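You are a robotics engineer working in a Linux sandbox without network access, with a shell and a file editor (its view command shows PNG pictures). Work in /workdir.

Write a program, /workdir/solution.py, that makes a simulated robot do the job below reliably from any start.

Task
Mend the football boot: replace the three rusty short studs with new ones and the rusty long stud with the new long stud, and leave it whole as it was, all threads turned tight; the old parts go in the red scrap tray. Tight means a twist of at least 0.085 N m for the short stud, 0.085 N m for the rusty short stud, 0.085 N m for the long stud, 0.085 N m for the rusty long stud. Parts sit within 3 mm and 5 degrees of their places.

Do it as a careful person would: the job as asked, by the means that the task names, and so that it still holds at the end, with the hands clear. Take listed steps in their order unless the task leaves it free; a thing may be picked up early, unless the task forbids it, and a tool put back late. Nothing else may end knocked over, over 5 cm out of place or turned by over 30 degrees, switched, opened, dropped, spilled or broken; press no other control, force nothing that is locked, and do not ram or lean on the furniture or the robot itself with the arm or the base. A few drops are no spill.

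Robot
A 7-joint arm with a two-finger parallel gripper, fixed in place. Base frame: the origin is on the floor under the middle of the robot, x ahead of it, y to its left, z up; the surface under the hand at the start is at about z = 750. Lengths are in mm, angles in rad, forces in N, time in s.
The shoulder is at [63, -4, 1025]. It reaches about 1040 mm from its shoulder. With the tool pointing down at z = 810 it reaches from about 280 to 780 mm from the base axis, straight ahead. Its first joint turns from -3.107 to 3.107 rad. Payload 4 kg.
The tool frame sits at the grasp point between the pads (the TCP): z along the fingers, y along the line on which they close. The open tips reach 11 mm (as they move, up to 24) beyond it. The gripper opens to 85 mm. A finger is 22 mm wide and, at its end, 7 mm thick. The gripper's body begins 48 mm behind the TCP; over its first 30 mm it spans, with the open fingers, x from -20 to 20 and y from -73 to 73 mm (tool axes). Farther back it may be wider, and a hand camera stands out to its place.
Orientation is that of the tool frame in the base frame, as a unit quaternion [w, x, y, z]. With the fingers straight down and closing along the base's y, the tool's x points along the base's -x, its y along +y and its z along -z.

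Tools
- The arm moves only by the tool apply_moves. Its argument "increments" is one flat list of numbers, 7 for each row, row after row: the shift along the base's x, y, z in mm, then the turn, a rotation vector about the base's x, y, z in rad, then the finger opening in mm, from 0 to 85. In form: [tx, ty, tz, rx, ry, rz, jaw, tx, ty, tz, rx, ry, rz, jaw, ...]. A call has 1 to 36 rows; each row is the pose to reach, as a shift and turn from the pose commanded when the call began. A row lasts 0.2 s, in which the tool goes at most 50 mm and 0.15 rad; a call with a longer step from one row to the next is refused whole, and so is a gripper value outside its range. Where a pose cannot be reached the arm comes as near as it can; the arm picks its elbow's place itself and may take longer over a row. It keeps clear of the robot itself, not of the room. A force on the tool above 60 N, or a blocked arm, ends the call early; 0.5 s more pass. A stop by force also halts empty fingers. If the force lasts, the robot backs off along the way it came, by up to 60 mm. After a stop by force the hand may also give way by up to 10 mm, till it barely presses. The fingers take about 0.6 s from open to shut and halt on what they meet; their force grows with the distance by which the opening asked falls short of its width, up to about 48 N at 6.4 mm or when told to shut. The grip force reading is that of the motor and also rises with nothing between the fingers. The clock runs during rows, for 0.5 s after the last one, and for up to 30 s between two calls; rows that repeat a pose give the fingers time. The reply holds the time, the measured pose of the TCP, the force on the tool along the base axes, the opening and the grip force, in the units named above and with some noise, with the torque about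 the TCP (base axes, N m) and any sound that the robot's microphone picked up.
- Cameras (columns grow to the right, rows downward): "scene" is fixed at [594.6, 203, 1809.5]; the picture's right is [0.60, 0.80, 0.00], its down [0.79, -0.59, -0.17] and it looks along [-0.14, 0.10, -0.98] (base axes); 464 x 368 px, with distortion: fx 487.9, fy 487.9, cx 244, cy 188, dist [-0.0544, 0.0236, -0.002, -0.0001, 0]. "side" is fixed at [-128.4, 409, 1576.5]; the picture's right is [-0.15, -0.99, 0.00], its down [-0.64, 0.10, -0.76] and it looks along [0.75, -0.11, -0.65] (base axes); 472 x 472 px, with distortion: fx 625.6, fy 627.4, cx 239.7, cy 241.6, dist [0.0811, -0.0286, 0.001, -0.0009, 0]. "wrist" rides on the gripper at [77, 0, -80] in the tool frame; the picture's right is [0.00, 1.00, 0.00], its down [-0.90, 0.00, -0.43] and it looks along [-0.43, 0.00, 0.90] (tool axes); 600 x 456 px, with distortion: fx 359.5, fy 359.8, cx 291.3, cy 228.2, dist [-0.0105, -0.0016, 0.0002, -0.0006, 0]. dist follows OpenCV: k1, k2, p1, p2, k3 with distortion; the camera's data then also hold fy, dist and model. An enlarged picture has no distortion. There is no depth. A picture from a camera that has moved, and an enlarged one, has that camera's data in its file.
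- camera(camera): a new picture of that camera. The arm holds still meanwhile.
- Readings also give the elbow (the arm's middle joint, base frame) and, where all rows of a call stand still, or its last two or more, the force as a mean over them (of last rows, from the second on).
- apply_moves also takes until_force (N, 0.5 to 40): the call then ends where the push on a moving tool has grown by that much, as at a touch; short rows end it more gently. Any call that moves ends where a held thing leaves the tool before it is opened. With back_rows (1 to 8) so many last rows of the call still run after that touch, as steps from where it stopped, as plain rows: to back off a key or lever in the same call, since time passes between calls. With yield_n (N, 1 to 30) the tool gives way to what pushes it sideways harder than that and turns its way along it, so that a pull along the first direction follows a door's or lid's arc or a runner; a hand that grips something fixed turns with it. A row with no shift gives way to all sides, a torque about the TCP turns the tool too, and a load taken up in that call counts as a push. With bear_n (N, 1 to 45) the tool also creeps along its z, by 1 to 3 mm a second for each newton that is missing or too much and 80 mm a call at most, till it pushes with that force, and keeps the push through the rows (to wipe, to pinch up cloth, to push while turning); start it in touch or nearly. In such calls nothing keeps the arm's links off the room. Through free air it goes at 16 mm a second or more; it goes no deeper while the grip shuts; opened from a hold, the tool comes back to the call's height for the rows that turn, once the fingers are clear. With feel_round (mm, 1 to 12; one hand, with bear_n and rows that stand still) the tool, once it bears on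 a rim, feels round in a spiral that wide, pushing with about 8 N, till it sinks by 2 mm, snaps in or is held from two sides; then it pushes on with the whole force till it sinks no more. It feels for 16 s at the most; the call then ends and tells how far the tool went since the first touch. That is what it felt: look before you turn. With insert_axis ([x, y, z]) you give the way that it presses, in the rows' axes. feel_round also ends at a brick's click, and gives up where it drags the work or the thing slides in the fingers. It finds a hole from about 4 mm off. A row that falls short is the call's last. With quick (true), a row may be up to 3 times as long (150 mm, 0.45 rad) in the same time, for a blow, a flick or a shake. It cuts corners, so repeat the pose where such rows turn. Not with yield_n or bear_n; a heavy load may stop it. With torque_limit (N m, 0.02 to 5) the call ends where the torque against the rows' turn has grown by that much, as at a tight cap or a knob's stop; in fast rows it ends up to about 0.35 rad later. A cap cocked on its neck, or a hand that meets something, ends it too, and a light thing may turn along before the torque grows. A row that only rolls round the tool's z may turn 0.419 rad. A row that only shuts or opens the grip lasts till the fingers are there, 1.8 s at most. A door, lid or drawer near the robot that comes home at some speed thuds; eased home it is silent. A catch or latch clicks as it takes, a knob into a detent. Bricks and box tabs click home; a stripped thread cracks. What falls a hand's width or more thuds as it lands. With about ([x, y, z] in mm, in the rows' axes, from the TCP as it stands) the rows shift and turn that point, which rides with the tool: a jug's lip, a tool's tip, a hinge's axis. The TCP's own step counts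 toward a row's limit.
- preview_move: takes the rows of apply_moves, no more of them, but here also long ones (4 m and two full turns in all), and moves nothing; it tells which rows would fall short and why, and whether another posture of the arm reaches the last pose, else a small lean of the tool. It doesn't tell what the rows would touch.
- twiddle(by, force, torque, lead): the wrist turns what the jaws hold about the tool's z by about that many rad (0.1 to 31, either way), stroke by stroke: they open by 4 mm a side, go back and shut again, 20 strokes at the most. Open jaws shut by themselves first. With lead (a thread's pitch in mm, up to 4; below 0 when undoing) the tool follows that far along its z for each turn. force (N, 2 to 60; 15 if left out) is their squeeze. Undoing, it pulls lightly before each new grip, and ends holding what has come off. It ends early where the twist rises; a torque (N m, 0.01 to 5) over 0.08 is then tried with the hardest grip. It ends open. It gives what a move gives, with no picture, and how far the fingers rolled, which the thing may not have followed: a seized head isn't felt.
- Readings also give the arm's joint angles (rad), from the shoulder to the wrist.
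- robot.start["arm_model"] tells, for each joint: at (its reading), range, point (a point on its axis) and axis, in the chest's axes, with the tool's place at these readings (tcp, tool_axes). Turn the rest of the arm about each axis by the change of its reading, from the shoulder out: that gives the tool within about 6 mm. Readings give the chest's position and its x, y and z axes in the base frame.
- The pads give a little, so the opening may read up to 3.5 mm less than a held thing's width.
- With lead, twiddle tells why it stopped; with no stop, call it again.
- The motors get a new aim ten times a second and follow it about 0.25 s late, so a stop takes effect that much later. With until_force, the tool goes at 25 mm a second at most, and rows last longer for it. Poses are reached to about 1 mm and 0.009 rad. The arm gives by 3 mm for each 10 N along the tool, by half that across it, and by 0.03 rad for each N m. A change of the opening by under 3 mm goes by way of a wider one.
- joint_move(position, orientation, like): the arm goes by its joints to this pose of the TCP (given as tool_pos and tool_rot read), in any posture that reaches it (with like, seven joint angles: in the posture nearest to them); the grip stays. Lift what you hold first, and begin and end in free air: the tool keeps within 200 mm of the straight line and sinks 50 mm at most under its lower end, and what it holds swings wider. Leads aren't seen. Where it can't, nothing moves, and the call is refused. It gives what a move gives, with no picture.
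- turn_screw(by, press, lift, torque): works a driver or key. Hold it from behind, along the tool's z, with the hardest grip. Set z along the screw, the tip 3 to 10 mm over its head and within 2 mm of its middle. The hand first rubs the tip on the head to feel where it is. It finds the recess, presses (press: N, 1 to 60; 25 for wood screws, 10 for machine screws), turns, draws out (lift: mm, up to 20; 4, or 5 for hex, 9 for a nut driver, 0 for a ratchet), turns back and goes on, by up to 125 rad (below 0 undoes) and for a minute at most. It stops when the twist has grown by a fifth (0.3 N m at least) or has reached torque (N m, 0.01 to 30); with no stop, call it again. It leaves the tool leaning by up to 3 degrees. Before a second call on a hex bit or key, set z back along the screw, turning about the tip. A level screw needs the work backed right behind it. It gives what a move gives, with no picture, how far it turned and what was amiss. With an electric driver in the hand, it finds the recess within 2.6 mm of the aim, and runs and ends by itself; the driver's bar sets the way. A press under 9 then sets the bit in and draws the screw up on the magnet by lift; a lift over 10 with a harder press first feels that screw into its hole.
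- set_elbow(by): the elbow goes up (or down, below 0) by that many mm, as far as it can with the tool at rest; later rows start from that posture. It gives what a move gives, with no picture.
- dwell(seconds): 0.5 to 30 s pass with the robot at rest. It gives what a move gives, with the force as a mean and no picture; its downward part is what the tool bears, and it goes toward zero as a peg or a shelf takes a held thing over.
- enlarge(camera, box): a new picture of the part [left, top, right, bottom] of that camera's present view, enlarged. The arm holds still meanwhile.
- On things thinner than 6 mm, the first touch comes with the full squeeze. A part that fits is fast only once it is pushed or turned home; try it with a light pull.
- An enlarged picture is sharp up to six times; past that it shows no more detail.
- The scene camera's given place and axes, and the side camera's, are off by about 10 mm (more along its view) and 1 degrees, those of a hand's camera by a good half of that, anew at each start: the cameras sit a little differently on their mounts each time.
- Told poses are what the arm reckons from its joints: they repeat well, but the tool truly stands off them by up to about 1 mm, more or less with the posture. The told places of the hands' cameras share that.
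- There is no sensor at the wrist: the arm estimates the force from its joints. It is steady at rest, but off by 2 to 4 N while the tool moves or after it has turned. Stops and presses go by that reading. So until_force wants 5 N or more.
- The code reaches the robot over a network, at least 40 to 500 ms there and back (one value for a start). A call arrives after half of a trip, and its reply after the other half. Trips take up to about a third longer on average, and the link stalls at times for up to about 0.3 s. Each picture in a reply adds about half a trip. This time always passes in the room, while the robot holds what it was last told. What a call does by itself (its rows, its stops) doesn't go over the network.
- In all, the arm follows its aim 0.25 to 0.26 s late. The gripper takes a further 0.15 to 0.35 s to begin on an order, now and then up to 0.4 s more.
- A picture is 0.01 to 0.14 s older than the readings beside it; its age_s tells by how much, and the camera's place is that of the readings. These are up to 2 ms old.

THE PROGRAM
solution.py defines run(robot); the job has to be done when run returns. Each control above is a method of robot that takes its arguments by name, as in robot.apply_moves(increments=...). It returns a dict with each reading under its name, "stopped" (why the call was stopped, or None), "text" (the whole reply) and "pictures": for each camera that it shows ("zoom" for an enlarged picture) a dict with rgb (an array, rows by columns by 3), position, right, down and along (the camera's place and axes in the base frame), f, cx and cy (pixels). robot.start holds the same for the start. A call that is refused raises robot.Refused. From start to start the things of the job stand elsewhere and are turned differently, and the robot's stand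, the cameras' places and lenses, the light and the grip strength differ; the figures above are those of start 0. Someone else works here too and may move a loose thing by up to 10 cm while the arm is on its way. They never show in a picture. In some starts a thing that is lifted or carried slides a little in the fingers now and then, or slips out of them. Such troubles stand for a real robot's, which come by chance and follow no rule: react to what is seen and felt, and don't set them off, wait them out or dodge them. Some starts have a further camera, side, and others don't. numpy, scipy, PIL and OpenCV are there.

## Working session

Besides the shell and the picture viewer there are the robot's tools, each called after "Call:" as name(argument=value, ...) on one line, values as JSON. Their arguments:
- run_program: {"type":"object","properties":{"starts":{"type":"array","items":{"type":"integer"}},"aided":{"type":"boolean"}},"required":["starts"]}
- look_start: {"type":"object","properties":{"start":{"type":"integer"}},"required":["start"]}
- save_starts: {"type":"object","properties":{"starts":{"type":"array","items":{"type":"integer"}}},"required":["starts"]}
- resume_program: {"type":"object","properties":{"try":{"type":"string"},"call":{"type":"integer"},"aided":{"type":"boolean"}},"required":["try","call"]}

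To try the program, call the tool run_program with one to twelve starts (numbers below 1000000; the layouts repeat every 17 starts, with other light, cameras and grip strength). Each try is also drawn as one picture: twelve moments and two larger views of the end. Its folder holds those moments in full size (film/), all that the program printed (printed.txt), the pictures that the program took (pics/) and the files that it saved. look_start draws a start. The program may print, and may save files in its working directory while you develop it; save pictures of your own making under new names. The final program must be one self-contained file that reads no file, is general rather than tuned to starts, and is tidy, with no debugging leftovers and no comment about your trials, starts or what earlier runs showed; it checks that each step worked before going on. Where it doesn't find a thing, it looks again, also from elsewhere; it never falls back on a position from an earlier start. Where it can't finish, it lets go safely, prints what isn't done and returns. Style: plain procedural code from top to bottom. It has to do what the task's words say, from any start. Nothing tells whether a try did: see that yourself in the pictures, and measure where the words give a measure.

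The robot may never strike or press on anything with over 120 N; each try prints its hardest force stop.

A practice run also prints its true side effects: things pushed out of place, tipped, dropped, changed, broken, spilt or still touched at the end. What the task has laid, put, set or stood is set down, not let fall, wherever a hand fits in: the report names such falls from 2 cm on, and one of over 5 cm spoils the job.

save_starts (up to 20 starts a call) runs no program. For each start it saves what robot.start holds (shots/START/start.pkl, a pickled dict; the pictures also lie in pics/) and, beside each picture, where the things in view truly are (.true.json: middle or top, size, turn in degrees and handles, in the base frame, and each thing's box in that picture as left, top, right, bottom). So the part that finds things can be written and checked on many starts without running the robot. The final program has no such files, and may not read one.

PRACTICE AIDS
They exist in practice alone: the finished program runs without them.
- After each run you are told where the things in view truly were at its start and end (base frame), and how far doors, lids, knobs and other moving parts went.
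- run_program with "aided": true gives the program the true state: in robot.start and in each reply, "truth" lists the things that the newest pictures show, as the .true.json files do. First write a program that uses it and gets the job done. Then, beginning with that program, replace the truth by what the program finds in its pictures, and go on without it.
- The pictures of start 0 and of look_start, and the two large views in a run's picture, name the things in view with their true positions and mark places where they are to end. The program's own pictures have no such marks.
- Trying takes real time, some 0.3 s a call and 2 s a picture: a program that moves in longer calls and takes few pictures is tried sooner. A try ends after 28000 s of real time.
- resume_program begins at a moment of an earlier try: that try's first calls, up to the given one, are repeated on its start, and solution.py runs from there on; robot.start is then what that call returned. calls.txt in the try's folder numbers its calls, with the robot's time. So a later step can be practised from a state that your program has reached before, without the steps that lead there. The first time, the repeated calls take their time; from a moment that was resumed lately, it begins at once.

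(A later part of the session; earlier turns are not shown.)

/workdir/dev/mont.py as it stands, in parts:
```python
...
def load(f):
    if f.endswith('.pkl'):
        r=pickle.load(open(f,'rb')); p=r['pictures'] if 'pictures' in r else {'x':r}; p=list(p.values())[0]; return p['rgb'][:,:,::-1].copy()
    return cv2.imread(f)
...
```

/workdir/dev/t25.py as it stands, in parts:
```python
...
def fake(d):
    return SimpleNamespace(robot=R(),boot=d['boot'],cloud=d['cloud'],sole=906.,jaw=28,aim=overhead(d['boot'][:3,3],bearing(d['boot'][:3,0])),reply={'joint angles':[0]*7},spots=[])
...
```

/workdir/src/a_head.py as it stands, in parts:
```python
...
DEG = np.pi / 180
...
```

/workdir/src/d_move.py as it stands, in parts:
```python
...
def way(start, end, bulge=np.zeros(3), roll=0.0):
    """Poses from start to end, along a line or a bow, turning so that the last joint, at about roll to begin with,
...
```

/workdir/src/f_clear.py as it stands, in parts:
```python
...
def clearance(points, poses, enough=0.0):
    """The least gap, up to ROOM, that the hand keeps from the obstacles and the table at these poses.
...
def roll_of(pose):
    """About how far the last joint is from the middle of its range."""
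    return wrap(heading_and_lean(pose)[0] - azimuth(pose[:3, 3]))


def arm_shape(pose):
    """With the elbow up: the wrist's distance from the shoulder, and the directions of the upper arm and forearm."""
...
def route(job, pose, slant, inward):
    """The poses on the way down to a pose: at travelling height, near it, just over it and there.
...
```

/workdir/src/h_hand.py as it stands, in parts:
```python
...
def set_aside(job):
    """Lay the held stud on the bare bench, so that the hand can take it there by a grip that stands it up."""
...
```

```bash
cd /workdir && cat src/i_job.py src/z_run.py
```

```text
# ---------------------------------------------------------------- the steps of the job

def in_socket(job, socket):
    """The stud that stands in a socket, or None."""
    stud = look(job, socket.place)
    if stud and tilt_of(stud.pose) < 10 * DEG and apart(stud.place[:2], socket.place[:2]) < 4:
        return stud


def turn_stud(job, stud, way_round, stop, **options):
    """Grip a stud on the boot and turn it in (way_round 1) or out (-1), a turn at a time, till the wrist reports
    that stop."""
    poses = [grip(stud.pose, heading, 0, job.boss + 2.5 - stud.pose[2, 3])
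             for heading in bearing(stud.pose[:3, 0]) + np.arange(6) * 60 * DEG]
    take_hold(job, stud, [(5 * abs(roll_of(pose) - way_round * 70 * DEG), [pose]) for pose in poses])
    job.held, place = None, np.r_[stud.pose[:2, 3], poses[0][2, 3]]
    for turns in range(1, 11):
        reply = take_reply(job, job.robot.twiddle(by=way_round * 2 * np.pi, force=30, lead=way_round * PITCH, **options))
        if stop in reply["text"]:
            return
        if reply["width"] < 20:
            raise Trouble("the fingers have lost the stud")
        job.jaw = OPEN
        upright = hand_turn(heading_and_lean(job.aim)[0])
        go(job, frame(place + (way_round < 0) * min(turns * PITCH, THREAD) * UP, upright), exact=True)
    raise Trouble("the stud turns without end")


def unscrew(job, stud):
    turn_stud(job, stud, -1, "has come off")
    job.held, job.jaw = stud, 0
    leave(job)
    see_hold(job)


def see_tray(job):
    """Look into the tray. Returns a grid over it, the mask of its bare inside, and the room at each point."""
    travel(job, viewpoints(job, job.tray)[0][1])
    grid, red = red_map(job, [photo(job)], job.tray, 170)
    room = 2 * cv2.distanceTransform(red.astype(np.uint8), cv2.DIST_L2, 5)
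    if room.max() < 12:
        raise Trouble("the tray is not in sight")
    labels = cv2.connectedComponents(red.astype(np.uint8))[1]
    inside = labels == labels.flat[room.argmax()]
    job.tray = grid[inside].mean(0)
    return grid, inside, room


def scrap(job):
    """Set the held stud down on a bare part of the tray's floor."""
    grid, inside, room = see_tray(job)
    feel_hold(job)
    costs = np.where(inside & (room >= 12), np.maximum(24 - room, 0) / 2 - apart(grid, job.tray) / 50, np.inf)
    options, centre = [], carry(job.held.hold, HEX / 2 * UP)
    while costs.min() < np.inf and len(options) < 1600:
        cost, spot = costs.min(), grid.reshape(-1, 3)[costs.argmin()]
        costs[apart(grid, spot) < 12] = np.inf
        for roll in range(-150, 151, 30):
            for pitch in (0, 15, -15, 30, -30, 45):
                turn = pitched(azimuth(spot) + roll * DEG, pitch * DEG)
                options.append((cost + abs(pitch) / 4 + abs(roll) / 100,
                                [frame([*spot[:2], TRAY_FLOOR + 10] - turn @ centre, turn)]))
    walls = grid[(cv2.dilate(inside.astype(np.uint8), np.ones((3, 3))) > 0) & ~inside]
    short, _ = bring(job, obstacles(np.concatenate([job.cloud[job.cloud[:, 2] > TRAY_RIM + 10], walls])), options)
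    if short > 7:
        raise Trouble("the stud is not on the tray's floor")
    place = carry(job.aim, centre)
    let_go(job)
    grid, inside, _ = see_tray(job)
    if cv2.pointPolygonTest(cv2.convexHull(grid[inside][:, :2].astype(np.float32)), place[:2].tolist(), True) < 3:
        raise Trouble("the tray has been moved")


def start_thread(job, socket):
    """Put the held stud's shank into a socket and turn it till its thread takes."""
    stroke, options = np.linspace(0, -60 * DEG, 4), []
    seat = np.r_[socket.place[:2], job.boss]
    for yaw in np.arange(0, 360, 10) * DEG:
        poses = [frame(seat + THREAD * UP, spin((yaw + angle) * UP)) @ np.linalg.inv(job.held.hold) for angle in stroke]
        if abs(roll_of(poses[-1]) - roll_of(poses[0])) < np.pi:
            options.append((abs(roll_of(poses[0])) + abs(roll_of(poses[-1])), poses))
    short, out = bring(job, obstacles(without(job.cloud, socket.place), job.boss + 4), options)
    if abs(short) > 4:
        raise Trouble("the stud does not find the socket")
    pressed = [turned(shifted(job.aim, -2 * UP), seat, angle) for angle in np.linspace(0, stroke[-1], 10)]
    job.route = out[:3]
    follow(job, pressed + pressed[-1:])
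    rest = measured(job.reply)
    follow(job, [shifted(rest, lift * UP) for lift in (2, 4, 6, 6)])
    if measured(job.reply)[2, 3] > rest[2, 3] + 3:
        raise Trouble("the thread has not taken")
    follow(job, [rest] * 2)
    let_go(job)


def take_out(job, socket):
    """Get a socket's rusty stud into the tray, from wherever it is by now."""
    stud = job.held or in_socket(job, socket)
    if not stud:
        for spot in loose_studs(job):
            if spot.stud.rusty and not spot.stud.in_tray:
                pick_up(job, spot)
                break
            if sum(bool(other.stud and other.stud.rusty and other.stud.in_tray) for other in job.spots) > job.scrapped:
                break
    elif not job.held:
        unscrew(job, stud)
    if job.held:
        scrap(job)
    job.scrapped += 1


def put_in(job, socket):
    """Get a new stud into a socket and turn it tight, from wherever that has got to."""
    if job.held:
        set_aside(job)
    stud = in_socket(job, socket)
    if stud and stud.rusty:
        raise Trouble("the rusty stud is still in the socket")
    if not stud:
        pick_up(job, next(spot for spot in loose_studs(job) if spot.stud.kind == socket.kind and not spot.stud.rusty))
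        start_thread(job, socket)
        stud = in_socket(job, socket)
    if not stud:
        raise Trouble("the new stud is not in its socket")
    turn_stud(job, stud, 1, "rose to the torque", torque=TWIST)
    let_go(job)
    stud = in_socket(job, socket)
    if not stud:
        raise Trouble("the new stud is not in its socket")
    if stud.pose[2, 3] > job.boss + 2.5:
        unscrew(job, stud)
        raise Trouble("the new stud jammed before it was seated")


def find_boot(job):
    """The boot's frame, from the fixed camera or else from the hand camera over one part of the bench after another."""
    boot = find_stripe(as_shot(job.robot.camera(camera="scene")["pictures"]["scene"]))
    for toward in np.array([0, 30, -30, 60, -60]) * DEG:
        if boot is None:
            straighten(job, overhead(SHOULDER + 480 * level(toward), toward))
            boot = find_stripe(photo(job))
    if boot is None:
        raise Trouble("the boot is not in sight")
    return boot


def get_ready(job):
    """Find the boot, check the hand camera, map the bench and find the rusty studs."""
    job.boot = find_boot(job)
    straighten(job, overhead(carry(job.boot, [job.rng.uniform(-110, -60), 0, 0]), bearing(job.boot[:3, 0])))
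    if not calibrate(job):
        raise Trouble("the fingers are not seen well")
    survey(job)
    studs = [stud for stud in (look(job, place) for place in job.on_sole) if stud]
    if sorted(stud.kind for stud in studs if stud.rusty) != ["long", "short", "short", "short"]:
        raise Trouble("the four rusty studs are not all in sight")
    job.sockets, job.boss = studs, np.median([stud.pose[2, 3] for stud in studs])


def park(job):
    travel(job, overhead(carry(job.boot, [-150, 0, 0]), bearing(job.boot[:3, 0])))


def persist(job, step, *arguments):
    """Do a step; where it goes wrong, back off, map the bench anew and try again. Returns whether it worked."""
    for attempt in range(7):
        try:
            if attempt and job.sockets:
                survey(job)
            step(job, *arguments)
            return True
        except (Trouble, job.robot.Refused) as trouble:
            print("%s: %s" % (step.__name__.replace("_", " "), trouble))
            if not job.held:
                set_jaw(job, OPEN)
            leave(job)
    return False


def new_job(robot):
    job = SimpleNamespace(robot=robot, jaw=85, mount=GIVEN_MOUNT, lens=as_shot(robot.start["pictures"]["wrist"]),
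                          cloud=np.zeros((0, 3)), sockets=[], scrapped=0, held=None, route=None,
                          rng=np.random.default_rng(0))
    take_reply(job, robot.start)
    return job


def run(robot):
    job = new_job(robot)
    if not persist(job, get_ready):
        print("Not done: no stud is replaced.")
        return
    for socket in sorted((socket for socket in job.sockets if socket.rusty), key=lambda socket: LENGTH[socket.kind]):
        for step, lack in ((take_out, "its rusty stud is not in the tray"), (put_in, "it has no tight new stud")):
            if not persist(job, step, socket):
                print("Not done for the %s stud's socket at %s: %s." % (socket.kind, socket.place.round(), lack))
            if job.held and not persist(job, set_aside):
                print("Not done: there is no place to put the held stud, so the work ends here.")
                return
    persist(job, park)
```

```bash
cd /workdir && cat dev/t25.py; cat dev/trace.py; cat dev/log.py; cat dev/build.sh; cat dev/short.sh; cat dev/t.py; ls runs | tail -30; ls runs/016_start11
```

```text
exec(open('/workdir/dev/t.py').read())
class R:
    Refused=Exception
    def preview_move(s,increments): return dict(text='ok')
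def fake(d):
    return SimpleNamespace(robot=R(),boot=d['boot'],cloud=d['cloud'],sole=906.,jaw=28,aim=overhead(d['boot'][:3,3],bearing(d['boot'][:3,0])),reply={'joint angles':[0]*7},spots=[])
if __name__=='__main__':
    d=pickle.load(open('/workdir/runs/016_start11/map001.pkl','rb')); h=pickle.load(open('/workdir/runs/016_start11/hold016.pkl','rb'))
    job=fake(d); job.held=SimpleNamespace(hold=h['after'],kind='short'); print(h['after'].round(2),upright_pitch(job.held)/DEG)
    def bring(job,points,options):
        print(len(options))
        for c,poses in sorted(options,key=lambda o:o[0])[:400:25]:
            print(round(c,2),[(p[:3,3].round().tolist(),round(roll_of(p)/DEG),round(heading_and_lean(p)[1]@level(heading_and_lean(p)[0]-90*DEG)/DEG),bool(in_reach(p)),round(clearance(points,[p]),1)) for p in poses],round(tilt_of(poses[0]@job.held.hold)/DEG))
        raise SystemExit
    set_aside(job)


# DEV tracing
_n=[0]
def _truths(job,place,rad=14):
    return [t for t in getattr(job.robot,'truth',[]) if 'stud' in t['name'] and 'rack' not in t['name'] and 'centre' in t and np.linalg.norm(np.array(t['centre'])-place)<rad]
def _cmp(job,stud,pose):
    c=carry(pose,[0,0,(LENGTH[stud.kind]-SHANK)/2])
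    ts=_truths(job,c)
    return ' '.join('TRUTH %s err %s yaw %s(%.0f) tilt %s(%.0f)'%(t['name'],np.round(c-t['centre'],1).tolist(),t['yaw'],bearing(pose[:3,0])/DEG,t['tilt'],tilt_of(pose)/DEG) for t in ts)
_identify=identify
def identify(job,shots,place):
    t0=time.process_time(); s=_identify(job,shots,place); _n[0]+=1
    keep('id%03d'%_n[0],dict(shots=shots,place=place,white=job.white,truth=_truths(job,place,25)))
    if s: note(job,'identify id%03d'%_n[0],place,s.kind,s.rusty,s.score,float(s.redness),s.pose[:3,3],'tilt',tilt_of(s.pose)/DEG,_cmp(job,s,s.pose),'cpu',time.process_time()-t0)
    else: note(job,'identify id%03d'%_n[0],place,None,[t['name'] for t in _truths(job,place,25)],'cpu',time.process_time()-t0)
    return s
_snap=snap; _last={}
def snap(shots,outline,pose,*a):
    r=_snap(shots,outline,pose,*a); _last.setdefault('all',[]).append((shots,pose,r)); _last['all']=_last['all'][-30:]; return r
_see_hold=see_hold
def see_hold(job):
    before=job.held.hold.copy(); _last['all']=[]; _see_hold(job); _n[0]+=1; h=job.held.hold
    keep('hold%03d'%_n[0],dict(shots=_last['all'][-1][0],before=before,after=h,kind=job.held.kind,tool=job.aim))
    note(job,'hold%03d'%_n[0],before[:3,3],'->',h[:3,3],'pitch',np.arctan2(before[0,2],-before[2,2])/DEG,'->',np.arctan2(h[0,2],-h[2,2])/DEG,'best',max(r[2][1] for r in _last['all']),_cmp(job,job.held,job.aim@h))
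_take_hold=take_hold
def take_hold(job,stud,options):
    before=stud.pose.copy(); _last['all']=[]
    try: _take_hold(job,stud,options)
    finally:
        if _last['all']:
            _n[0]+=1; shots,guess,(pose,score)=_last['all'][-1]
            keep('close%03d'%_n[0],dict(shots=shots,before=before,after=pose,kind=stud.kind))
            note(job,'close%03d'%_n[0],'moved',pose[:3,3]-before[:3,3],'score',score,'width',job.reply['width'],_cmp(job,stud,pose))
_plan=plan
def plan(job,points,options):
    t0=time.process_time(); r=_plan(job,points,options); p=r[0][-1]; h,l=heading_and_lean(p)
    note(job,'plan',p[:3,3],'roll',roll_of(p)/DEG,'pitch',l@level(h-90*DEG)/DEG,'far',r[0][0][:3,3],'gap',float(clearance(points,r[0])),'cpu',time.process_time()-t0)
    return r
_survey=survey
def survey(job,*a):
    _survey(job,*a); _n[0]+=1
    keep('map%03d'%_n[0],dict(cloud=job.cloud,boot=job.boot,sole=job.sole,tray=job.tray,mount=job.mount,white=job.white,spots=[s.place for s in job.spots]))
    note(job,'survey sole',job.sole,'tray',job.tray,'on sole',len(job.on_sole),'spots',np.array([s.place for s in job.spots[:8]]).round())
_bring=bring
def bring(job,*a):
    r=_bring(job,*a); note(job,'bring short',r[0]); return r
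_init=Trouble.__init__
def _tinit(s,*a):
    Exception.__init__(s,*a); f=_last.get('f')
    if f: f.write('    >> TROUBLE %s\n'%(a,)); f.flush()
Trouble.__init__=_tinit
_new_job=new_job
def new_job(robot):
    robot=Logged(robot); _last['f']=robot.f
    return _new_job(robot)

# DEV ONLY
import pickle, re, time
class Logged:
    def __init__(s,robot): s.r=robot; s.start=robot.start; s.Refused=robot.Refused; s.f=open('log.txt','w'); s.n=0
    def __getattr__(s,name):
        def call(**kw):
            s.n+=1
            try: r=getattr(s.r,name)(**kw)
            except s.Refused as e:
                s.f.write('#%d %s REFUSED %s\n'%(s.n,name,e)); s.f.flush(); raise
            k={a:(len(b)//7 if a=='increments' else b) for a,b in kw.items() if a not in('orientation','like','position','camera')}
            if 'increments' in kw: k['last']=np.round(kw['increments'][-7:],2).tolist()
            txt=' ; '.join(l for l in r['text'].split('\n') if not l.startswith(('chest','elbow','pictures','joints allow','truth','tool_rot')))
            s.f.write('#%d %s %s | %s\n'%(s.n,name,k,txt)); s.f.flush()
            s.last=r
            if 'truth' in r: s.truth=r['truth']
            return r
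        return call
def note(job,*a):
    job.robot.f.write('    >> '+' '.join(str(np.round(x,2).tolist()) if isinstance(x,(np.ndarray,float,np.floating)) else str(x) for x in a)+'\n'); job.robot.f.flush()
def keep(name,obj):
    def strip(o):
        if isinstance(o,dict): return {k:strip(v) for k,v in o.items() if k not in ('edges','soft') and not isinstance(k,float)}
        if isinstance(o,list): return [strip(v) for v in o]
        return o
    pickle.dump(strip(obj),open(name+'.pkl','wb'))
#!/bin/bash
cd /workdir; cat src/[a-z]_*.py dev/log.py dev/trace.py "$@" > solution.py; python3 -m pyflakes solution.py 2>/dev/null | grep -v "redefinition\|imported but"; python3 -c "import ast;ast.parse(open('/workdir/solution.py').read())"
#!/bin/bash
sed -e 's/; tool_rot[^;]*//' -e 's/tool_pos: //' -e 's/wrist_force/F/' -e 's/grasp_force/G/' -e 's/joint angles/q/' -e 's/torque:/T/' -e 's/mean force/mF/' -e 's/width:/w/' "$@"
import sys, pickle, glob, numpy as np, cv2
sys.path.insert(0,'/workdir/dev')
exec(''.join(open(f).read() for f in sorted(glob.glob('/workdir/src/[a-y]_*.py'))))
from mont import mont
def raw(f):
    r=pickle.load(open(f,'rb')); p=list(r['pictures'].values())[0]
    A=np.array([p['right'],p['down'],p['along']]).T; A=Rotation.from_matrix(A).as_matrix()
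    return dict(rgb=p['rgb'],pose=frame(p['position'],A),f=p['f'],centre=np.array([p['cx'],p['cy']]),truth=r.get('truth'))
NOM=GIVEN_MOUNT
def overlay(shot,outline,pose,k=1):
    im=cv2.resize(shot['rgb'][:,:,::-1].copy(),None,fx=k,fy=k)
    for u in drawn(shot,outline,pose)[1]: cv2.circle(im,tuple(np.round(((u+.5)*k-.5)*8).astype(int)),5,(0,255,0),-1,cv2.LINE_AA,3)
    return im
def edgeim(shot):
    e=edges(shot); h=np.dstack([(np.arctan2(e[...,1],e[...,0])%(2*np.pi))*90/np.pi,np.full(e.shape[:2],150),255*np.linalg.norm(e,axis=2)]).astype(np.uint8)
    return cv2.cvtColor(h,cv2.COLOR_HSV2BGR)
def calib(st,names=(('fing50',50.),('fing20',20.))):
    shots=[]
    for n,w in names:
        s=raw('/workdir/runs/007_start%d/%s.pkl'%(st,n)); s['pose']=NOM.copy(); s['opening']=w; shots.append(s)
    best=max((( *slide(shots[-1],pad_outline,frame(LENS+UP*dz),35,4.),dz) for dz in range(-27,28,3)),key=lambda t:t[0])
    t=on_level(shots[-1],project(shots[-1],UP*best[2])+best[1],best[2])
    pose=frame(LENS+t)
    fr=np.diag([8,8,8,.012,.012,.012])
    pose,sc=snap(shots,pad_outline,pose,fr,(16,12,8,8,5,3,2,2,2))
    mount=np.linalg.inv(pose@frame(-LENS))@NOM
    return mount,sc,shots,pose,best
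def shot_of(f,mount):
    s=raw(f); s['tool']=s['pose']@np.linalg.inv(NOM); s['pose']=s['tool']@mount; return s
LEVEL=np.diag([3,3,0,0,0,.2])[[0,1,5]]
def find_up(s,kind,z,xy):
    o=stud_outline(kind)
    c=[(*slide(s,o,frame([*xy,z],spin(UP*a))),a) for a in np.arange(0,60,6)*DEG]
    sc,px,a=max(c,key=lambda t:t[0])
    p,q=snap([s],o,frame(on_level(s,px,z),spin(UP*a)),LEVEL)
    return p,sc,q
def surv(st,run='011'): return pickle.load(open('/workdir/runs/%s_start%d/survey.pkl'%(run,st),'rb'))
def topview(cloud,boot,k=1.1):
    im=np.zeros((int(480*k),int(800*k),3),np.uint8)
    q=carry(np.linalg.inv(boot),cloud); o=np.argsort(cloud[:,2]); q=q[o]; z=cloud[o,2]
    col=cv2.applyColorMap(np.clip((z-740)/240*255,0,255).astype(np.uint8)[:,None],cv2.COLORMAP_TURBO)[:,0]
    u=((400-q[:,1])*k).astype(int); v=((220-q[:,0])*k).astype(int); ok=(u>0)&(v>0)&(u<im.shape[1]-1)&(v<im.shape[0]-1)
    for du in (0,1):
        for dv in (0,1): im[v[ok]+dv,u[ok]+du]=col[ok]
    return im
007_start2
007_start5
008_start11
008_start15
009_start15
010_start0
010_start11
010_start13
010_start4
010_start5
010_start6
010_start8
011_start11
011_start3
011_start5
011_start8
012_start2
013_start2
013_start8
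014_start2
014_start4
015_start4
016_start1
016_start11
016_start12
016_start14
016_start3
016_start6
016_start7
016_start9
calls.txt
close009.pkl
close015.pkl
film
film.png
hold010.pkl
hold011.pkl
hold016.pkl
id002.pkl
id003.pkl
id004.pkl
id005.pkl
id006.pkl
id007.pkl
id008.pkl
id012.pkl
id013.pkl
id014.pkl
log.txt
map001.pkl
map017.pkl
map018.pkl
map019.pkl
map020.pkl
map021.pkl
map022.pkl
map023.pkl
map024.pkl
map025.pkl
map026.pkl
map027.pkl
map028.pkl
pics
printed.txt
solution.py
```

```bash
cd /workdir && cat dev/t16.py; cat dev/x3.py; cat dev/ed.py; grep '>>' runs/016_start11/log.txt | cut -c1-220 | head -150
```

```text
exec(open('/workdir/dev/t.py').read())
import time,json
class R:
    Refused=Exception
    def preview_move(s,increments): return dict(text='ok')
def why(points,poses,B):
    best=(99,)
    for pose in poses:
        middle_x, half_x, half_y, rounding, middle_z, half_z, margin = HAND.T
        x,y,z=carry(np.linalg.inv(pose),points[:,:3]).T[...,None]
        x, y, z = abs(x - middle_x) - half_x, abs(y) - half_y, abs(z - middle_z) - half_z
        beside = np.hypot(np.maximum(x, 0), np.maximum(y, 0)) + np.minimum(np.maximum(x, y), 0) - rounding
        gaps = np.where(z > 0, np.hypot(np.maximum(beside, 0), z), beside) - margin + points[:, 3:]
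        i,j=np.unravel_index(gaps.argmin(),gaps.shape)
        if gaps.min()<best[0]: best=(gaps.min(),j,carry(np.linalg.inv(B),points[i,:3]).round().astype(int).tolist(),points[i,3])
    return 'box %d %s +%.0f '%best[1:]
q=np.load('/workdir/my/bootcloud.npy')
q=q[~((q[:,2]<800)&(q[:,0]<85)&((q[:,0]<-25)|((q[:,1]>50)&(q[:,1]<190))))]
q=q[cKDTree(q).query(q,[40])[0][:,0]<5]
for st in range(17):
    things={}
    for f in glob.glob('/workdir/shots/%d/pics/*.true.json'%st):
        d=json.load(open(f)); d=d if isinstance(d,list) else d.get('things',d)
        for t in d:
            if 'centre' in t: things[(t['name'],tuple(t['centre']))]=t
    o=np.array([t for k,t in things.items() if k[0]=='rusty long stud'][0]['centre'],float)
    a=bearing(np.array([t for k,t in things.items() if k[0]=='long stud' and t['centre'][2]>900][0]['centre'])-o)
    B=frame([o[0],o[1],0],spin(UP*a))
    studs=[]
    for k,x in things.items():
        if 'stud' in x['name'] and 'rack' not in x['name'] and x['centre'][2]<800 and x['tilt']<10:
            kind='long' if 'long' in x['name'] else 'short'; turn=spin((x['yaw']+30)*DEG*UP)
            pose=frame(np.array(x['centre'])-turn[:,2]*(LENGTH[kind]-6)/2,turn)
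            studs.append(SimpleNamespace(pose=pose,kind=kind,place=carry(pose,7*UP)))
    studs.sort(key=lambda s:(s.kind=='long',carry(np.linalg.inv(B),s.place)[0]))
    sp=[carry(s.pose,np.concatenate([strokes(ring(9,8)+ring(5.5,LENGTH[s.kind]),2)[0]])) for s in studs]
    job=SimpleNamespace(robot=R(),boot=B,cloud=thinned(np.concatenate([carry(B,q)]+sp)),sole=905.,jaw=28,aim=overhead(B[:3,3],a))
    out='%2d '%st
    for s in studs:
        t=time.time(); pts=around(job,s)
        if s.kind=='short' and carry(np.linalg.inv(B),s.place)[0]<20: job.cloud=without(job.cloud,s.place); continue
        try:
            r,_=plan(job,pts,grips(s)); p=r[-1]; h,l=heading_and_lean(p)
            out+='| %s h%4.0f p%3.0f g%4.1f f%3.0f %.0fs '%(carry(np.linalg.inv(B),s.place)[:2].round().astype(int).tolist(),wrap(h-a)/DEG,l@level(h-90*DEG)/DEG,clearance(pts,r+way(r[2],r[0])),apart(r[0][:2,3],p[:2,3]),time.time()-t)
            out+=why(pts,r+way(r[2],r[0]),B)
        except Trouble as e: out+='| %s NONE '%carry(np.linalg.inv(B),s.place)[:2].round()
        job.cloud=without(job.cloud,s.place)
    print(out,flush=True)


def run(robot):
    job=new_job_light(robot)
    for i in range(7):
        r=take_reply(job,job.robot.twiddle(by=2.6,force=30,lead=0.8,torque=0.2))
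        s=job.robot.enlarge(camera='wrist',box=[230,220,390,342])
        if 'stopped:' in r['text']: break
def new_job_light(robot):
    robot=Logged(robot); _last['f']=robot.f
    job=SimpleNamespace(robot=robot,jaw=28,mount=GIVEN_MOUNT); take_reply(job,robot.start); return job
def sub(f,a,b):
    f='/workdir/src/'+f; s=open(f).read(); assert s.count(a)==1,(f,a,s.count(a)); open(f,'w').write(s.replace(a,b))
def swap(f,start,end,new):
    f='/workdir/src/'+f; s=open(f).read(); i=s.index(start); j=s.index(end,i) if end else len(s); open(f,'w').write(s[:i]+new+s[j:])
    >> survey sole 905.55 tray [672.24, -211.49, 778.0] on sole 6 spots [[716.0, 219.0, 781.0], [658.0, 218.0, 779.0], [597.0, 134.0, 762.0], [682.0, 184.0, 779.0], [622.0, 176.0, 768.0], [632.0, -239.0, 768.0], [729.0, 
    >> identify id002 [697.95, 94.08, 925.53] long False 0.55 -0.0 [699.44, 94.46, 912.99] tilt 0.0 TRUTH long stud err [0.4, 0.5, -0.5] yaw 0.0(90) tilt 0(0) cpu 2.02
    >> identify id003 [648.65, -35.95, 922.48] short False 0.68 -0.01 [648.99, -35.64, 913.21] tilt 0.0 TRUTH short stud err [-0.0, 0.4, 0.2] yaw 0.0(30) tilt 0(0) cpu 0.34
    >> identify id004 [700.76, -87.65, 920.31] short True 0.63 0.27 [700.98, -87.86, 913.37] tilt 0.0 TRUTH rusty short stud err [-0.0, 0.1, 0.4] yaw 0.0(30) tilt 0(0) cpu 0.34
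    >> identify id005 [655.2, -87.62, 920.55] short True 0.64 0.27 [655.11, -88.01, 912.61] tilt 0.0 TRUTH rusty short stud err [0.1, -0.0, -0.4] yaw 0.0(30) tilt 0(0) cpu 0.35
    >> identify id006 [706.09, -35.44, 920.34] short True 0.55 0.27 [706.78, -35.65, 913.32] tilt 0.0 TRUTH rusty short stud err [-0.2, 0.4, 0.3] yaw 0.0(31) tilt 0(0) cpu 1.83
    >> identify id007 [656.29, 94.86, 922.6] long True 0.58 0.28 [656.41, 94.3, 913.37] tilt 0.0 TRUTH rusty long stud err [0.4, 0.3, -0.1] yaw 0.0(30) tilt 0(0) cpu 1.88
    >> identify id008 [700.98, -87.86, 920.37] short True 0.51 0.27 [700.99, -87.73, 913.08] tilt 0.0 TRUTH rusty short stud err [-0.0, 0.3, 0.1] yaw 0.0(30) tilt 0(0) cpu 1.82
    >> plan [700.99, -87.73, 940.22] roll -81.83 pitch 0.0 far [700.99, -87.73, 975.55] gap 10.68 cpu 0.02
    >> close009 moved [-0.05, -0.25, 0.0] score 0.71 width 15.9 TRUTH rusty short stud err [-0.1, 0.0, 0.1] yaw 0.0(30) tilt 0(0)
    >> hold010 [-0.54, 0.0, 27.21] -> [-0.54, 0.0, 27.21] pitch -0.16 -> -0.16 best 0.45 TRUTH rusty short stud err [0.5, -0.2, -0.4] yaw -111.0(-81) tilt 1(1)
    >> plan [674.58, -205.93, 787.21] roll -29.97 pitch 0.0 far [674.58, -205.93, 975.55] gap 12.0 cpu 0.96
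    >> hold011 [-0.54, 0.0, 27.21] -> [-0.54, 0.0, 27.21] pitch -0.16 -> -0.16 best 0.54 TRUTH rusty short stud err [0.1, -0.4, 2.1] yaw 41.0(71) tilt 0(0)
    >> bring short 1.99
    >> identify id012 [700.98, -87.86, 920.37] None [] cpu 2.02
    >> identify id013 [700.98, -87.86, 920.37] None [] cpu 1.99
    >> identify id014 [596.67, 134.35, 761.95] short False 0.57 -0.0 [591.46, 134.2, 759.48] tilt 112.0 TRUTH short stud err [0.1, -0.4, -1.4] yaw -110.0(115) tilt 112(112) cpu 1.78
    >> plan [587.58, 134.73, 775.62] roll -22.12 pitch 40.0 far [587.58, 134.73, 975.55] gap 11.57 cpu 0.19
    >> close015 moved [0.07, 0.42, 0.0] score 0.59 width 18.4 TRUTH short stud err [0.1, 1.0, -1.4] yaw -110.0(115) tilt 112(112)
    >> hold016 [-7.08, 0.0, 14.21] -> [-7.08, 0.0, 14.21] pitch 152.23 -> 152.23 best 0.47 TRUTH short stud err [0.1, 0.5, -1.0] yaw -110.0(115) tilt 112(112)
    >> TROUBLE ('the hand finds no room',)
    >> survey sole 905.56 tray [674.24, -213.49, 778.0] on sole 5 spots [[674.0, -205.0, 769.0], [715.0, 219.0, 781.0], [658.0, 219.0, 779.0], [682.0, 182.0, 779.0], [730.0, -242.0, 767.0], [622.0, 174.0, 767.0], [633.0,
    >> TROUBLE ('the hand finds no room',)
    >> survey sole 905.56 tray [676.24, -213.49, 778.0] on sole 5 spots [[777.0, -419.0, 779.0], [776.0, -501.0, 779.0], [798.0, 177.0, 857.0], [715.0, 219.0, 781.0], [658.0, 218.0, 779.0], [682.0, 184.0, 779.0], [675.0,
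    >> TROUBLE ('the hand finds no room',)
    >> survey sole 905.56 tray [674.24, -213.49, 778.0] on sole 5 spots [[846.0, 149.0, 763.0], [851.0, -220.0, 772.0], [868.0, -20.0, 762.0], [716.0, 219.0, 782.0], [657.0, 218.0, 779.0], [681.0, 183.0, 779.0], [675.0, 
    >> TROUBLE ('the hand finds no room',)
    >> survey sole 905.56 tray [674.24, -213.49, 778.0] on sole 5 spots [[793.0, 211.0, 890.0], [774.0, 214.0, 868.0], [777.0, -387.0, 782.0], [686.0, 133.0, 842.0], [776.0, -485.0, 783.0], [716.0, 220.0, 782.0], [658.0,
    >> TROUBLE ('the hand finds no room',)
    >> survey sole 905.58 tray [674.24, -213.49, 778.0] on sole 5 spots [[700.0, 502.0, 782.0], [671.0, 314.0, 907.0], [700.0, 437.0, 779.0], [715.0, 219.0, 782.0], [658.0, 218.0, 779.0], [681.0, 183.0, 779.0], [675.0, -
    >> TROUBLE ('the hand finds no room',)
    >> survey sole 905.55 tray [674.24, -213.49, 778.0] on sole 5 spots [[794.0, 209.0, 892.0], [804.0, -258.0, 811.0], [778.0, -416.0, 783.0], [672.0, -167.0, 766.0], [783.0, -322.0, 833.0], [715.0, 219.0, 781.0], [658.
    >> TROUBLE ('the hand finds no room',)
    >> TROUBLE ('the hand finds no room',)
    >> survey sole 905.57 tray [674.24, -213.49, 778.0] on sole 5 spots [[772.0, -0.0, 778.0], [817.0, 85.0, 779.0], [851.0, -331.0, 814.0], [798.0, -135.0, 826.0], [715.0, 219.0, 782.0], [657.0, 218.0, 779.0], [682.0, 1
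    >> TROUBLE ('the hand finds no room',)
    >> survey sole 905.56 tray [674.24, -213.49, 778.0] on sole 5 spots [[871.0, 429.0, 765.0], [715.0, 219.0, 781.0], [658.0, 219.0, 779.0], [687.0, 183.0, 780.0], [674.0, -204.0, 769.0], [633.0, -241.0, 769.0], [730.0,
    >> TROUBLE ('the hand finds no room',)
    >> survey sole 905.56 tray [674.24, -213.49, 778.0] on sole 5 spots [[854.0, -303.0, 831.0], [814.0, -225.0, 900.0], [845.0, 149.0, 761.0], [680.0, -167.0, 764.0], [787.0, 141.0, 828.0], [716.0, 218.0, 781.0], [658.0
    >> TROUBLE ('the hand finds no room',)
    >> survey sole 905.55 tray [674.24, -213.49, 778.0] on sole 5 spots [[788.0, 210.0, 894.0], [811.0, 197.0, 803.0], [777.0, -472.0, 789.0], [716.0, 219.0, 782.0], [658.0, 218.0, 779.0], [682.0, 184.0, 779.0], [674.0, 
    >> TROUBLE ('the hand finds no room',)
    >> survey sole 905.55 tray [674.24, -213.49, 778.0] on sole 5 spots [[856.0, -300.0, 831.0], [832.0, 141.0, 765.0], [813.0, -225.0, 883.0], [715.0, 219.0, 782.0], [658.0, 218.0, 779.0], [682.0, 183.0, 779.0], [674.0,
    >> TROUBLE ('the hand finds no room',)
    >> survey sole 905.58 tray [674.24, -213.49, 778.0] on sole 5 spots [[798.0, 178.0, 847.0], [873.0, 434.0, 769.0], [716.0, 219.0, 782.0], [658.0, 218.0, 779.0], [674.0, -204.0, 771.0], [687.0, 183.0, 780.0], [634.0, 
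    >> TROUBLE ('the hand finds no room',)
```

View /workdir/runs/016_start11/film.png

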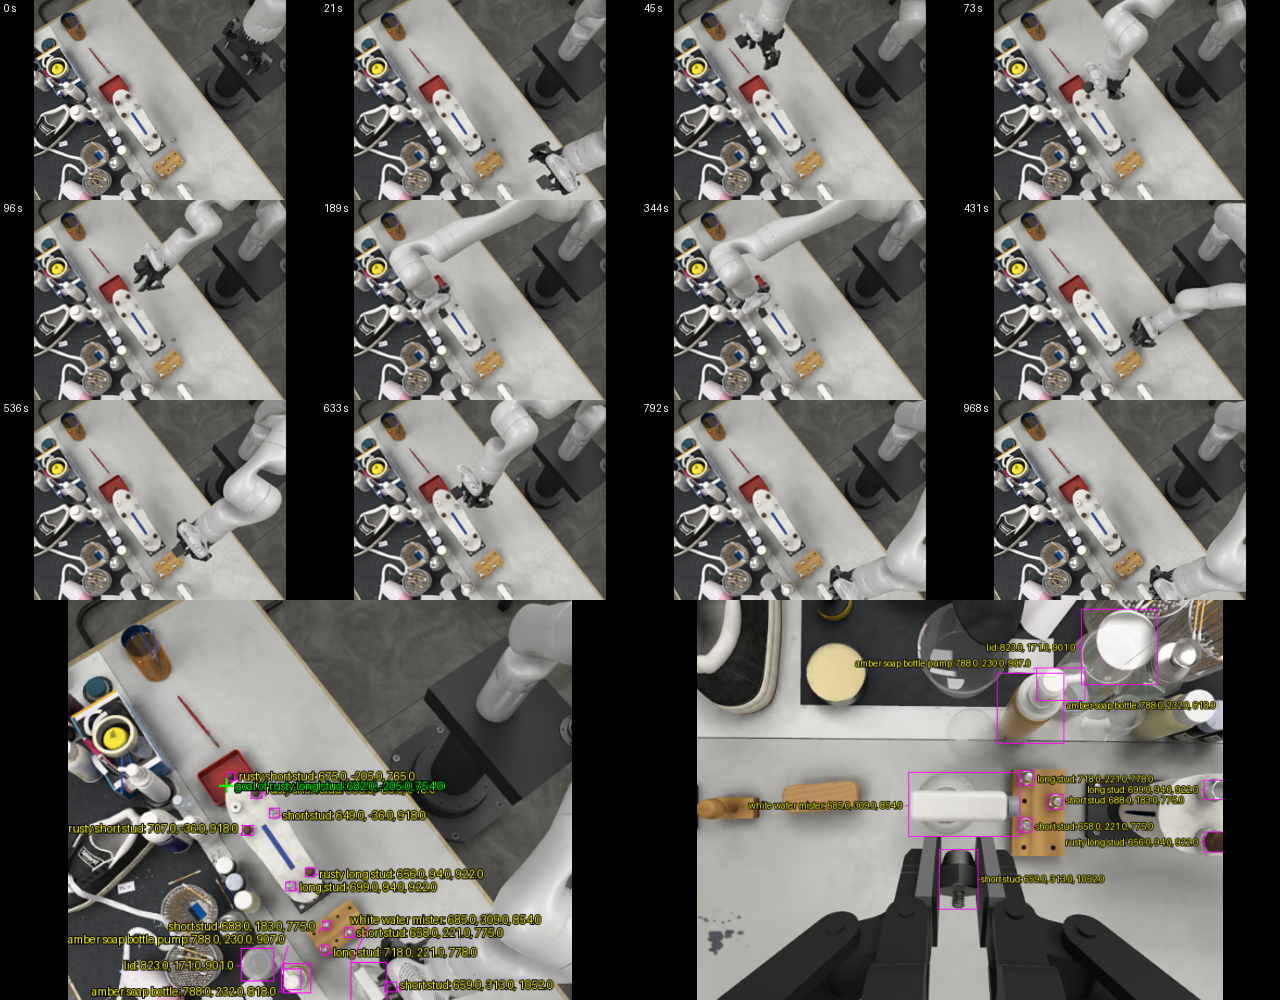

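```bash
cd /workdir && python3 dev/t25.py; nproc; free -g
```

```text
[[-0.76  0.45  0.47 -7.08]
 [-0.5  -0.86  0.    0.  ]
 [ 0.4  -0.23  0.88 14.21]
 [ 0.    0.    0.    1.  ]] 152.2261202920888
528
1.09 [([487.0, -143.0, 771.0], 0, 62, False, np.float64(6.7)), ([516.0, -152.0, 772.0], 180, 63, False, np.float64(-43.6))] 90
1.35 [([487.0, -150.0, 771.0], 31, 62, True, np.float64(6.7)), ([516.0, -144.0, 772.0], -151, 63, False, np.float64(-43.6))] 90
1.35 [([529.0, 19.0, 771.0], -31, 62, True, np.float64(6.7)), ([555.0, 5.0, 772.0], 151, 63, False, np.float64(-48.1))] 90
1.61 [([491.0, -117.0, 771.0], 61, 62, True, np.float64(6.7)), ([512.0, -95.0, 772.0], -122, 63, True, np.float64(-49.0))] 90
1.61 [([533.0, 64.0, 771.0], -61, 62, True, np.float64(6.7)), ([550.0, 39.0, 772.0], 122, 63, True, np.float64(-45.6))] 90
1.87 [([498.0, -80.0, 771.0], 92, 62, True, np.float64(6.7)), ([503.0, -50.0, 772.0], -92, 63, True, np.float64(7.1))] 90
1.87 [([538.0, 106.0, 771.0], -92, 62, True, np.float64(5.5)), ([544.0, 76.0, 772.0], 92, 63, True, np.float64(7.1))] 90
2.06 [([513.0, 137.0, 745.0], 0, -118, False, np.float64(-217.3)), ([484.0, 128.0, 772.0], 0, 63, False, np.float64(7.1))] 90
2.13 [([507.0, 25.0, 771.0], -121, 62, True, np.float64(-20.4)), ([492.0, -2.0, 772.0], 62, 63, True, np.float64(7.1))] 90
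2.13 [([550.0, 124.0, 771.0], 121, 62, True, np.float64(-47.1)), ([528.0, 145.0, 772.0], -62, 63, True, np.float64(7.1))] 90
2.32 [([513.0, 48.0, 745.0], -29, -118, False, np.float64(-217.3)), ([485.0, 60.0, 772.0], -31, 63, True, np.float64(7.1))] 90
2.32 [([549.0, 183.0, 745.0], 29, -118, False, np.float64(-217.3)), ([530.0, 160.0, 772.0], 31, 63, True, np.float64(7.1))] 90
2.4 [([510.0, 102.0, 771.0], -151, 62, False, np.float64(-40.3)), ([488.0, 82.0, 772.0], 31, 63, True, np.float64(7.1))] 90
2.4 [([589.0, -157.0, 771.0], 151, 62, False, np.float64(-12.3)), ([568.0, -135.0, 772.0], -31, 63, True, np.float64(7.1))] 90
2.58 [([510.0, 124.0, 745.0], -59, -118, False, np.float64(-217.3)), ([488.0, 145.0, 772.0], -62, 63, True, np.float64(7.1))] 90
2.58 [([589.0, -97.0, 745.0], 59, -118, False, np.float64(-217.3)), ([568.0, -120.0, 772.0], 62, 63, True, np.float64(7.1))] 90
2
               total        used        free      shared  buff/cache   available
Mem:               3           0           3           0           0           3
Swap:              0           0           0
```

```bash
cd /workdir && grep -n "preview_move" runs/016_start11/log.txt | cut -c1-700 | sed -n 3,14p; cat > dev/t26.py <<'E'
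exec(open('/workdir/dev/t25.py').read().split("if __name__")[0])
d=pickle.load(open('/workdir/runs/016_start11/map001.pkl','rb')); h=pickle.load(open('/workdir/runs/016_start11/hold016.pkl','rb'))
job=fake(d); job.held=SimpleNamespace(hold=h['after'],kind='short')
def bring(job,points,options):
    n=0
    for c,poses in sorted(options,key=lambda o:o[0]):
        if all(map(in_reach,poses)) and clearance(points,poses)>0:
            n+=1
            if n%6: continue
            print(round(c,2),[(p[:3,3].round().tolist(),round(roll_of(p)/DEG)) for p in poses])
            for slants in ((0, 0), (0, 0.35), (0.5, 0), (1, 0)):
                routes = [route(job, pose, *slants) for pose in (poses[0], poses[-1])]
                passed = poses + [pose for far, _, over, _ in routes[:len(poses)] for pose in [over] + way(over, far)]
                print('    ',slants,all(map(in_reach,passed)),round(clearance(points,passed),1),[round(arm_shape(r[0])[0]) for r in routes])
    print(n); raise SystemExit
set_aside(job)
E
python3 dev/t26.py
```

```text
157:#140 preview_move {'increments': 9, 'last': [45.98, 14.03, -34.35, 0.02, -0.47, -0.38, 28.0]} | every row is in reach
218:#196 preview_move {'increments': 12, 'last': [-214.26, 147.43, -89.04, 0.57, -0.48, 1.71, 0.0]} | would fall short: row 9, 10, 11, 12 (row 9: joint 4 at its end (1 is at the shoulder); short by 23.0 mm and 2.443 rad; another posture of the arm reaches the last pose)
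219:#197 preview_move {'increments': 12, 'last': [-214.46, 182.4, -89.04, 0.6, -0.46, 1.79, 0.0]} | would fall short: row 9, 10, 11, 12 (row 9: joint 4 at its end (1 is at the shoulder); short by 24.0 mm and 2.496 rad; another posture of the arm reaches the last pose)
220:#198 preview_move {'increments': 12, 'last': [-214.23, 217.13, -89.04, 0.63, -0.44, 1.87, 0.0]} | would fall short: row 9, 10, 11, 12 (row 9: joint 4 at its end (1 is at the shoulder); short by 24.0 mm and 2.531 rad; another posture of the arm reaches the last pose)
221:#199 preview_move {'increments': 11, 'last': [-213.52, 251.74, -89.04, 0.66, -0.41, 1.95, 0.0]} | would fall short: row 8, 9, 10, 11 (row 8: joint 4 at its end (1 is at the shoulder); short by 24.0 mm and 2.548 rad; another posture of the arm reaches the last pose)
222:#200 preview_move {'increments': 11, 'last': [-212.33, 286.34, -89.04, 0.68, -0.39, 2.04, 0.0]} | would fall short: row 8, 9, 10, 11 (row 8: joint 4 at its end (1 is at the shoulder); short by 24.0 mm and 2.566 rad; another posture of the arm reaches the last pose)
223:#201 preview_move {'increments': 12, 'last': [-213.75, 380.8, -89.04, -0.62, -0.44, -1.81, 0.0]} | would fall short: row 9, 10, 11, 12 (row 9: joint 4 at its end (1 is at the shoulder); short by 23.0 mm and 2.426 rad; another posture of the arm reaches the last pose)
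224:#202 preview_move {'increments': 12, 'last': [-213.42, 415.7, -89.04, -0.59, -0.46, -1.72, 0.0]} | would fall short: row 9 (row 9: joint 4 at its end (1 is at the shoulder); short by 22.0 mm and 2.374 rad; another posture of the arm reaches the last pose)
225:#203 preview_move {'increments': 12, 'last': [-212.7, 450.89, -89.04, -0.56, -0.47, -1.65, 0.0]} | would fall short: row 9 (row 9: joint 4 at its end (1 is at the shoulder); short by 20.0 mm and 2.199 rad; another posture of the arm reaches the last pose)
273:#249 preview_move {'increments': 12, 'last': [-216.06, -452.47, -89.54, 0.57, -0.47, 1.7, 0.0]} | would fall short: row 9 (row 9: joint 4 at its end (1 is at the shoulder); short by 22.0 mm and 2.339 rad; another posture of the arm reaches the last pose)
274:#250 preview_move {'increments': 12, 'last': [-216.26, -417.5, -89.54, 0.6, -0.45, 1.78, 0.0]} | would fall short: row 9, 10, 11, 12 (row 9: joint 4 at its end (1 is at the shoulder); short by 24.0 mm and 2.513 rad; another posture of the arm reaches the last pose)
275:#251 preview_move {'increments': 12, 'last': [-216.03, -382.77, -89.54, 0.63, -0.43, 1.87, 0.0]} | would fall short: row 9, 10, 11, 12 (row 9: joint 4 at its end (1 is at the shoulder); short by 24.0 mm and 2.548 rad; another posture of the arm reaches the last pose)
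1.61 [([495.0, 41.0, 771.0], 62), ([507.0, 69.0, 772.0], -122)]
     (0, 0) False -0.9 [401, 649]
     (0, 0.35) True -0.9 [352, 587]
     (0.5, 0) False -0.9 [436, 747]
     (1, 0) False -0.9 [589, 979]
1.61 [([535.0, -55.0, 771.0], -61), ([546.0, -83.0, 772.0], 122)]
     (0, 0) False 6.7 [433, 686]
     (0, 0.35) True 6.7 [380, 623]
     (0.5, 0) False 6.7 [460, 782]
     (1, 0) False 6.7 [598, 1012]
1.87 [([497.0, -120.0, 771.0], 92), ([504.0, -90.0, 772.0], -92)]
     (0, 0) True 6.7 [544, 547]
     (0, 0.35) True 6.7 [488, 491]
     (0.5, 0) True 6.7 [615, 619]
     (1, 0) False 6.7 [804, 818]
1.87 [([501.0, -0.0, 771.0], 92), ([500.0, 30.0, 772.0], -92)]
     (0, 0) True 6.7 [534, 537]
     (0, 0.35) True 6.7 [478, 481]
     (0.5, 0) True 6.7 [606, 610]
     (1, 0) False 6.7 [797, 811]
1.87 [([504.0, 120.0, 771.0], 92), ([496.0, 149.0, 772.0], -92)]
     (0, 0) True 6.7 [551, 553]
     (0, 0.35) True 6.7 [494, 497]
     (0.5, 0) True 6.7 [620, 625]
     (1, 0) False -3.1 [808, 822]
1.87 [([539.0, -40.0, 771.0], 92), ([541.0, -10.0, 772.0], -92)]
     (0, 0) True 6.7 [568, 571]
     (0, 0.35) True 6.7 [511, 513]
     (0.5, 0) True 6.7 [636, 640]
     (1, 0) False 6.7 [820, 834]
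1.87 [([543.0, 80.0, 771.0], 92), ([537.0, 110.0, 772.0], -92)]
     (0, 0) True 6.7 [575, 578]
     (0, 0.35) True 6.7 [518, 520]
     (0.5, 0) True -4.5 [642, 647]
     (1, 0) False -0.9 [825, 839]
2.13 [([506.0, -39.0, 771.0], 121), ([492.0, -12.0, 772.0], -62)]
     (0, 0) False 6.7 [642, 400]
     (0, 0.35) True 6.7 [580, 351]
     (0.5, 0) False 6.7 [739, 437]
     (1, 0) False 6.7 [962, 601]
2.13 [([543.0, -160.0, 771.0], 121), ([536.0, -130.0, 772.0], -62)]
     (0, 0) False 6.7 [698, 446]
     (0, 0.35) False 6.7 [635, 393]
     (0.5, 0) False 6.7 [792, 473]
     (1, 0) False 6.7 [1011, 614]
59
```

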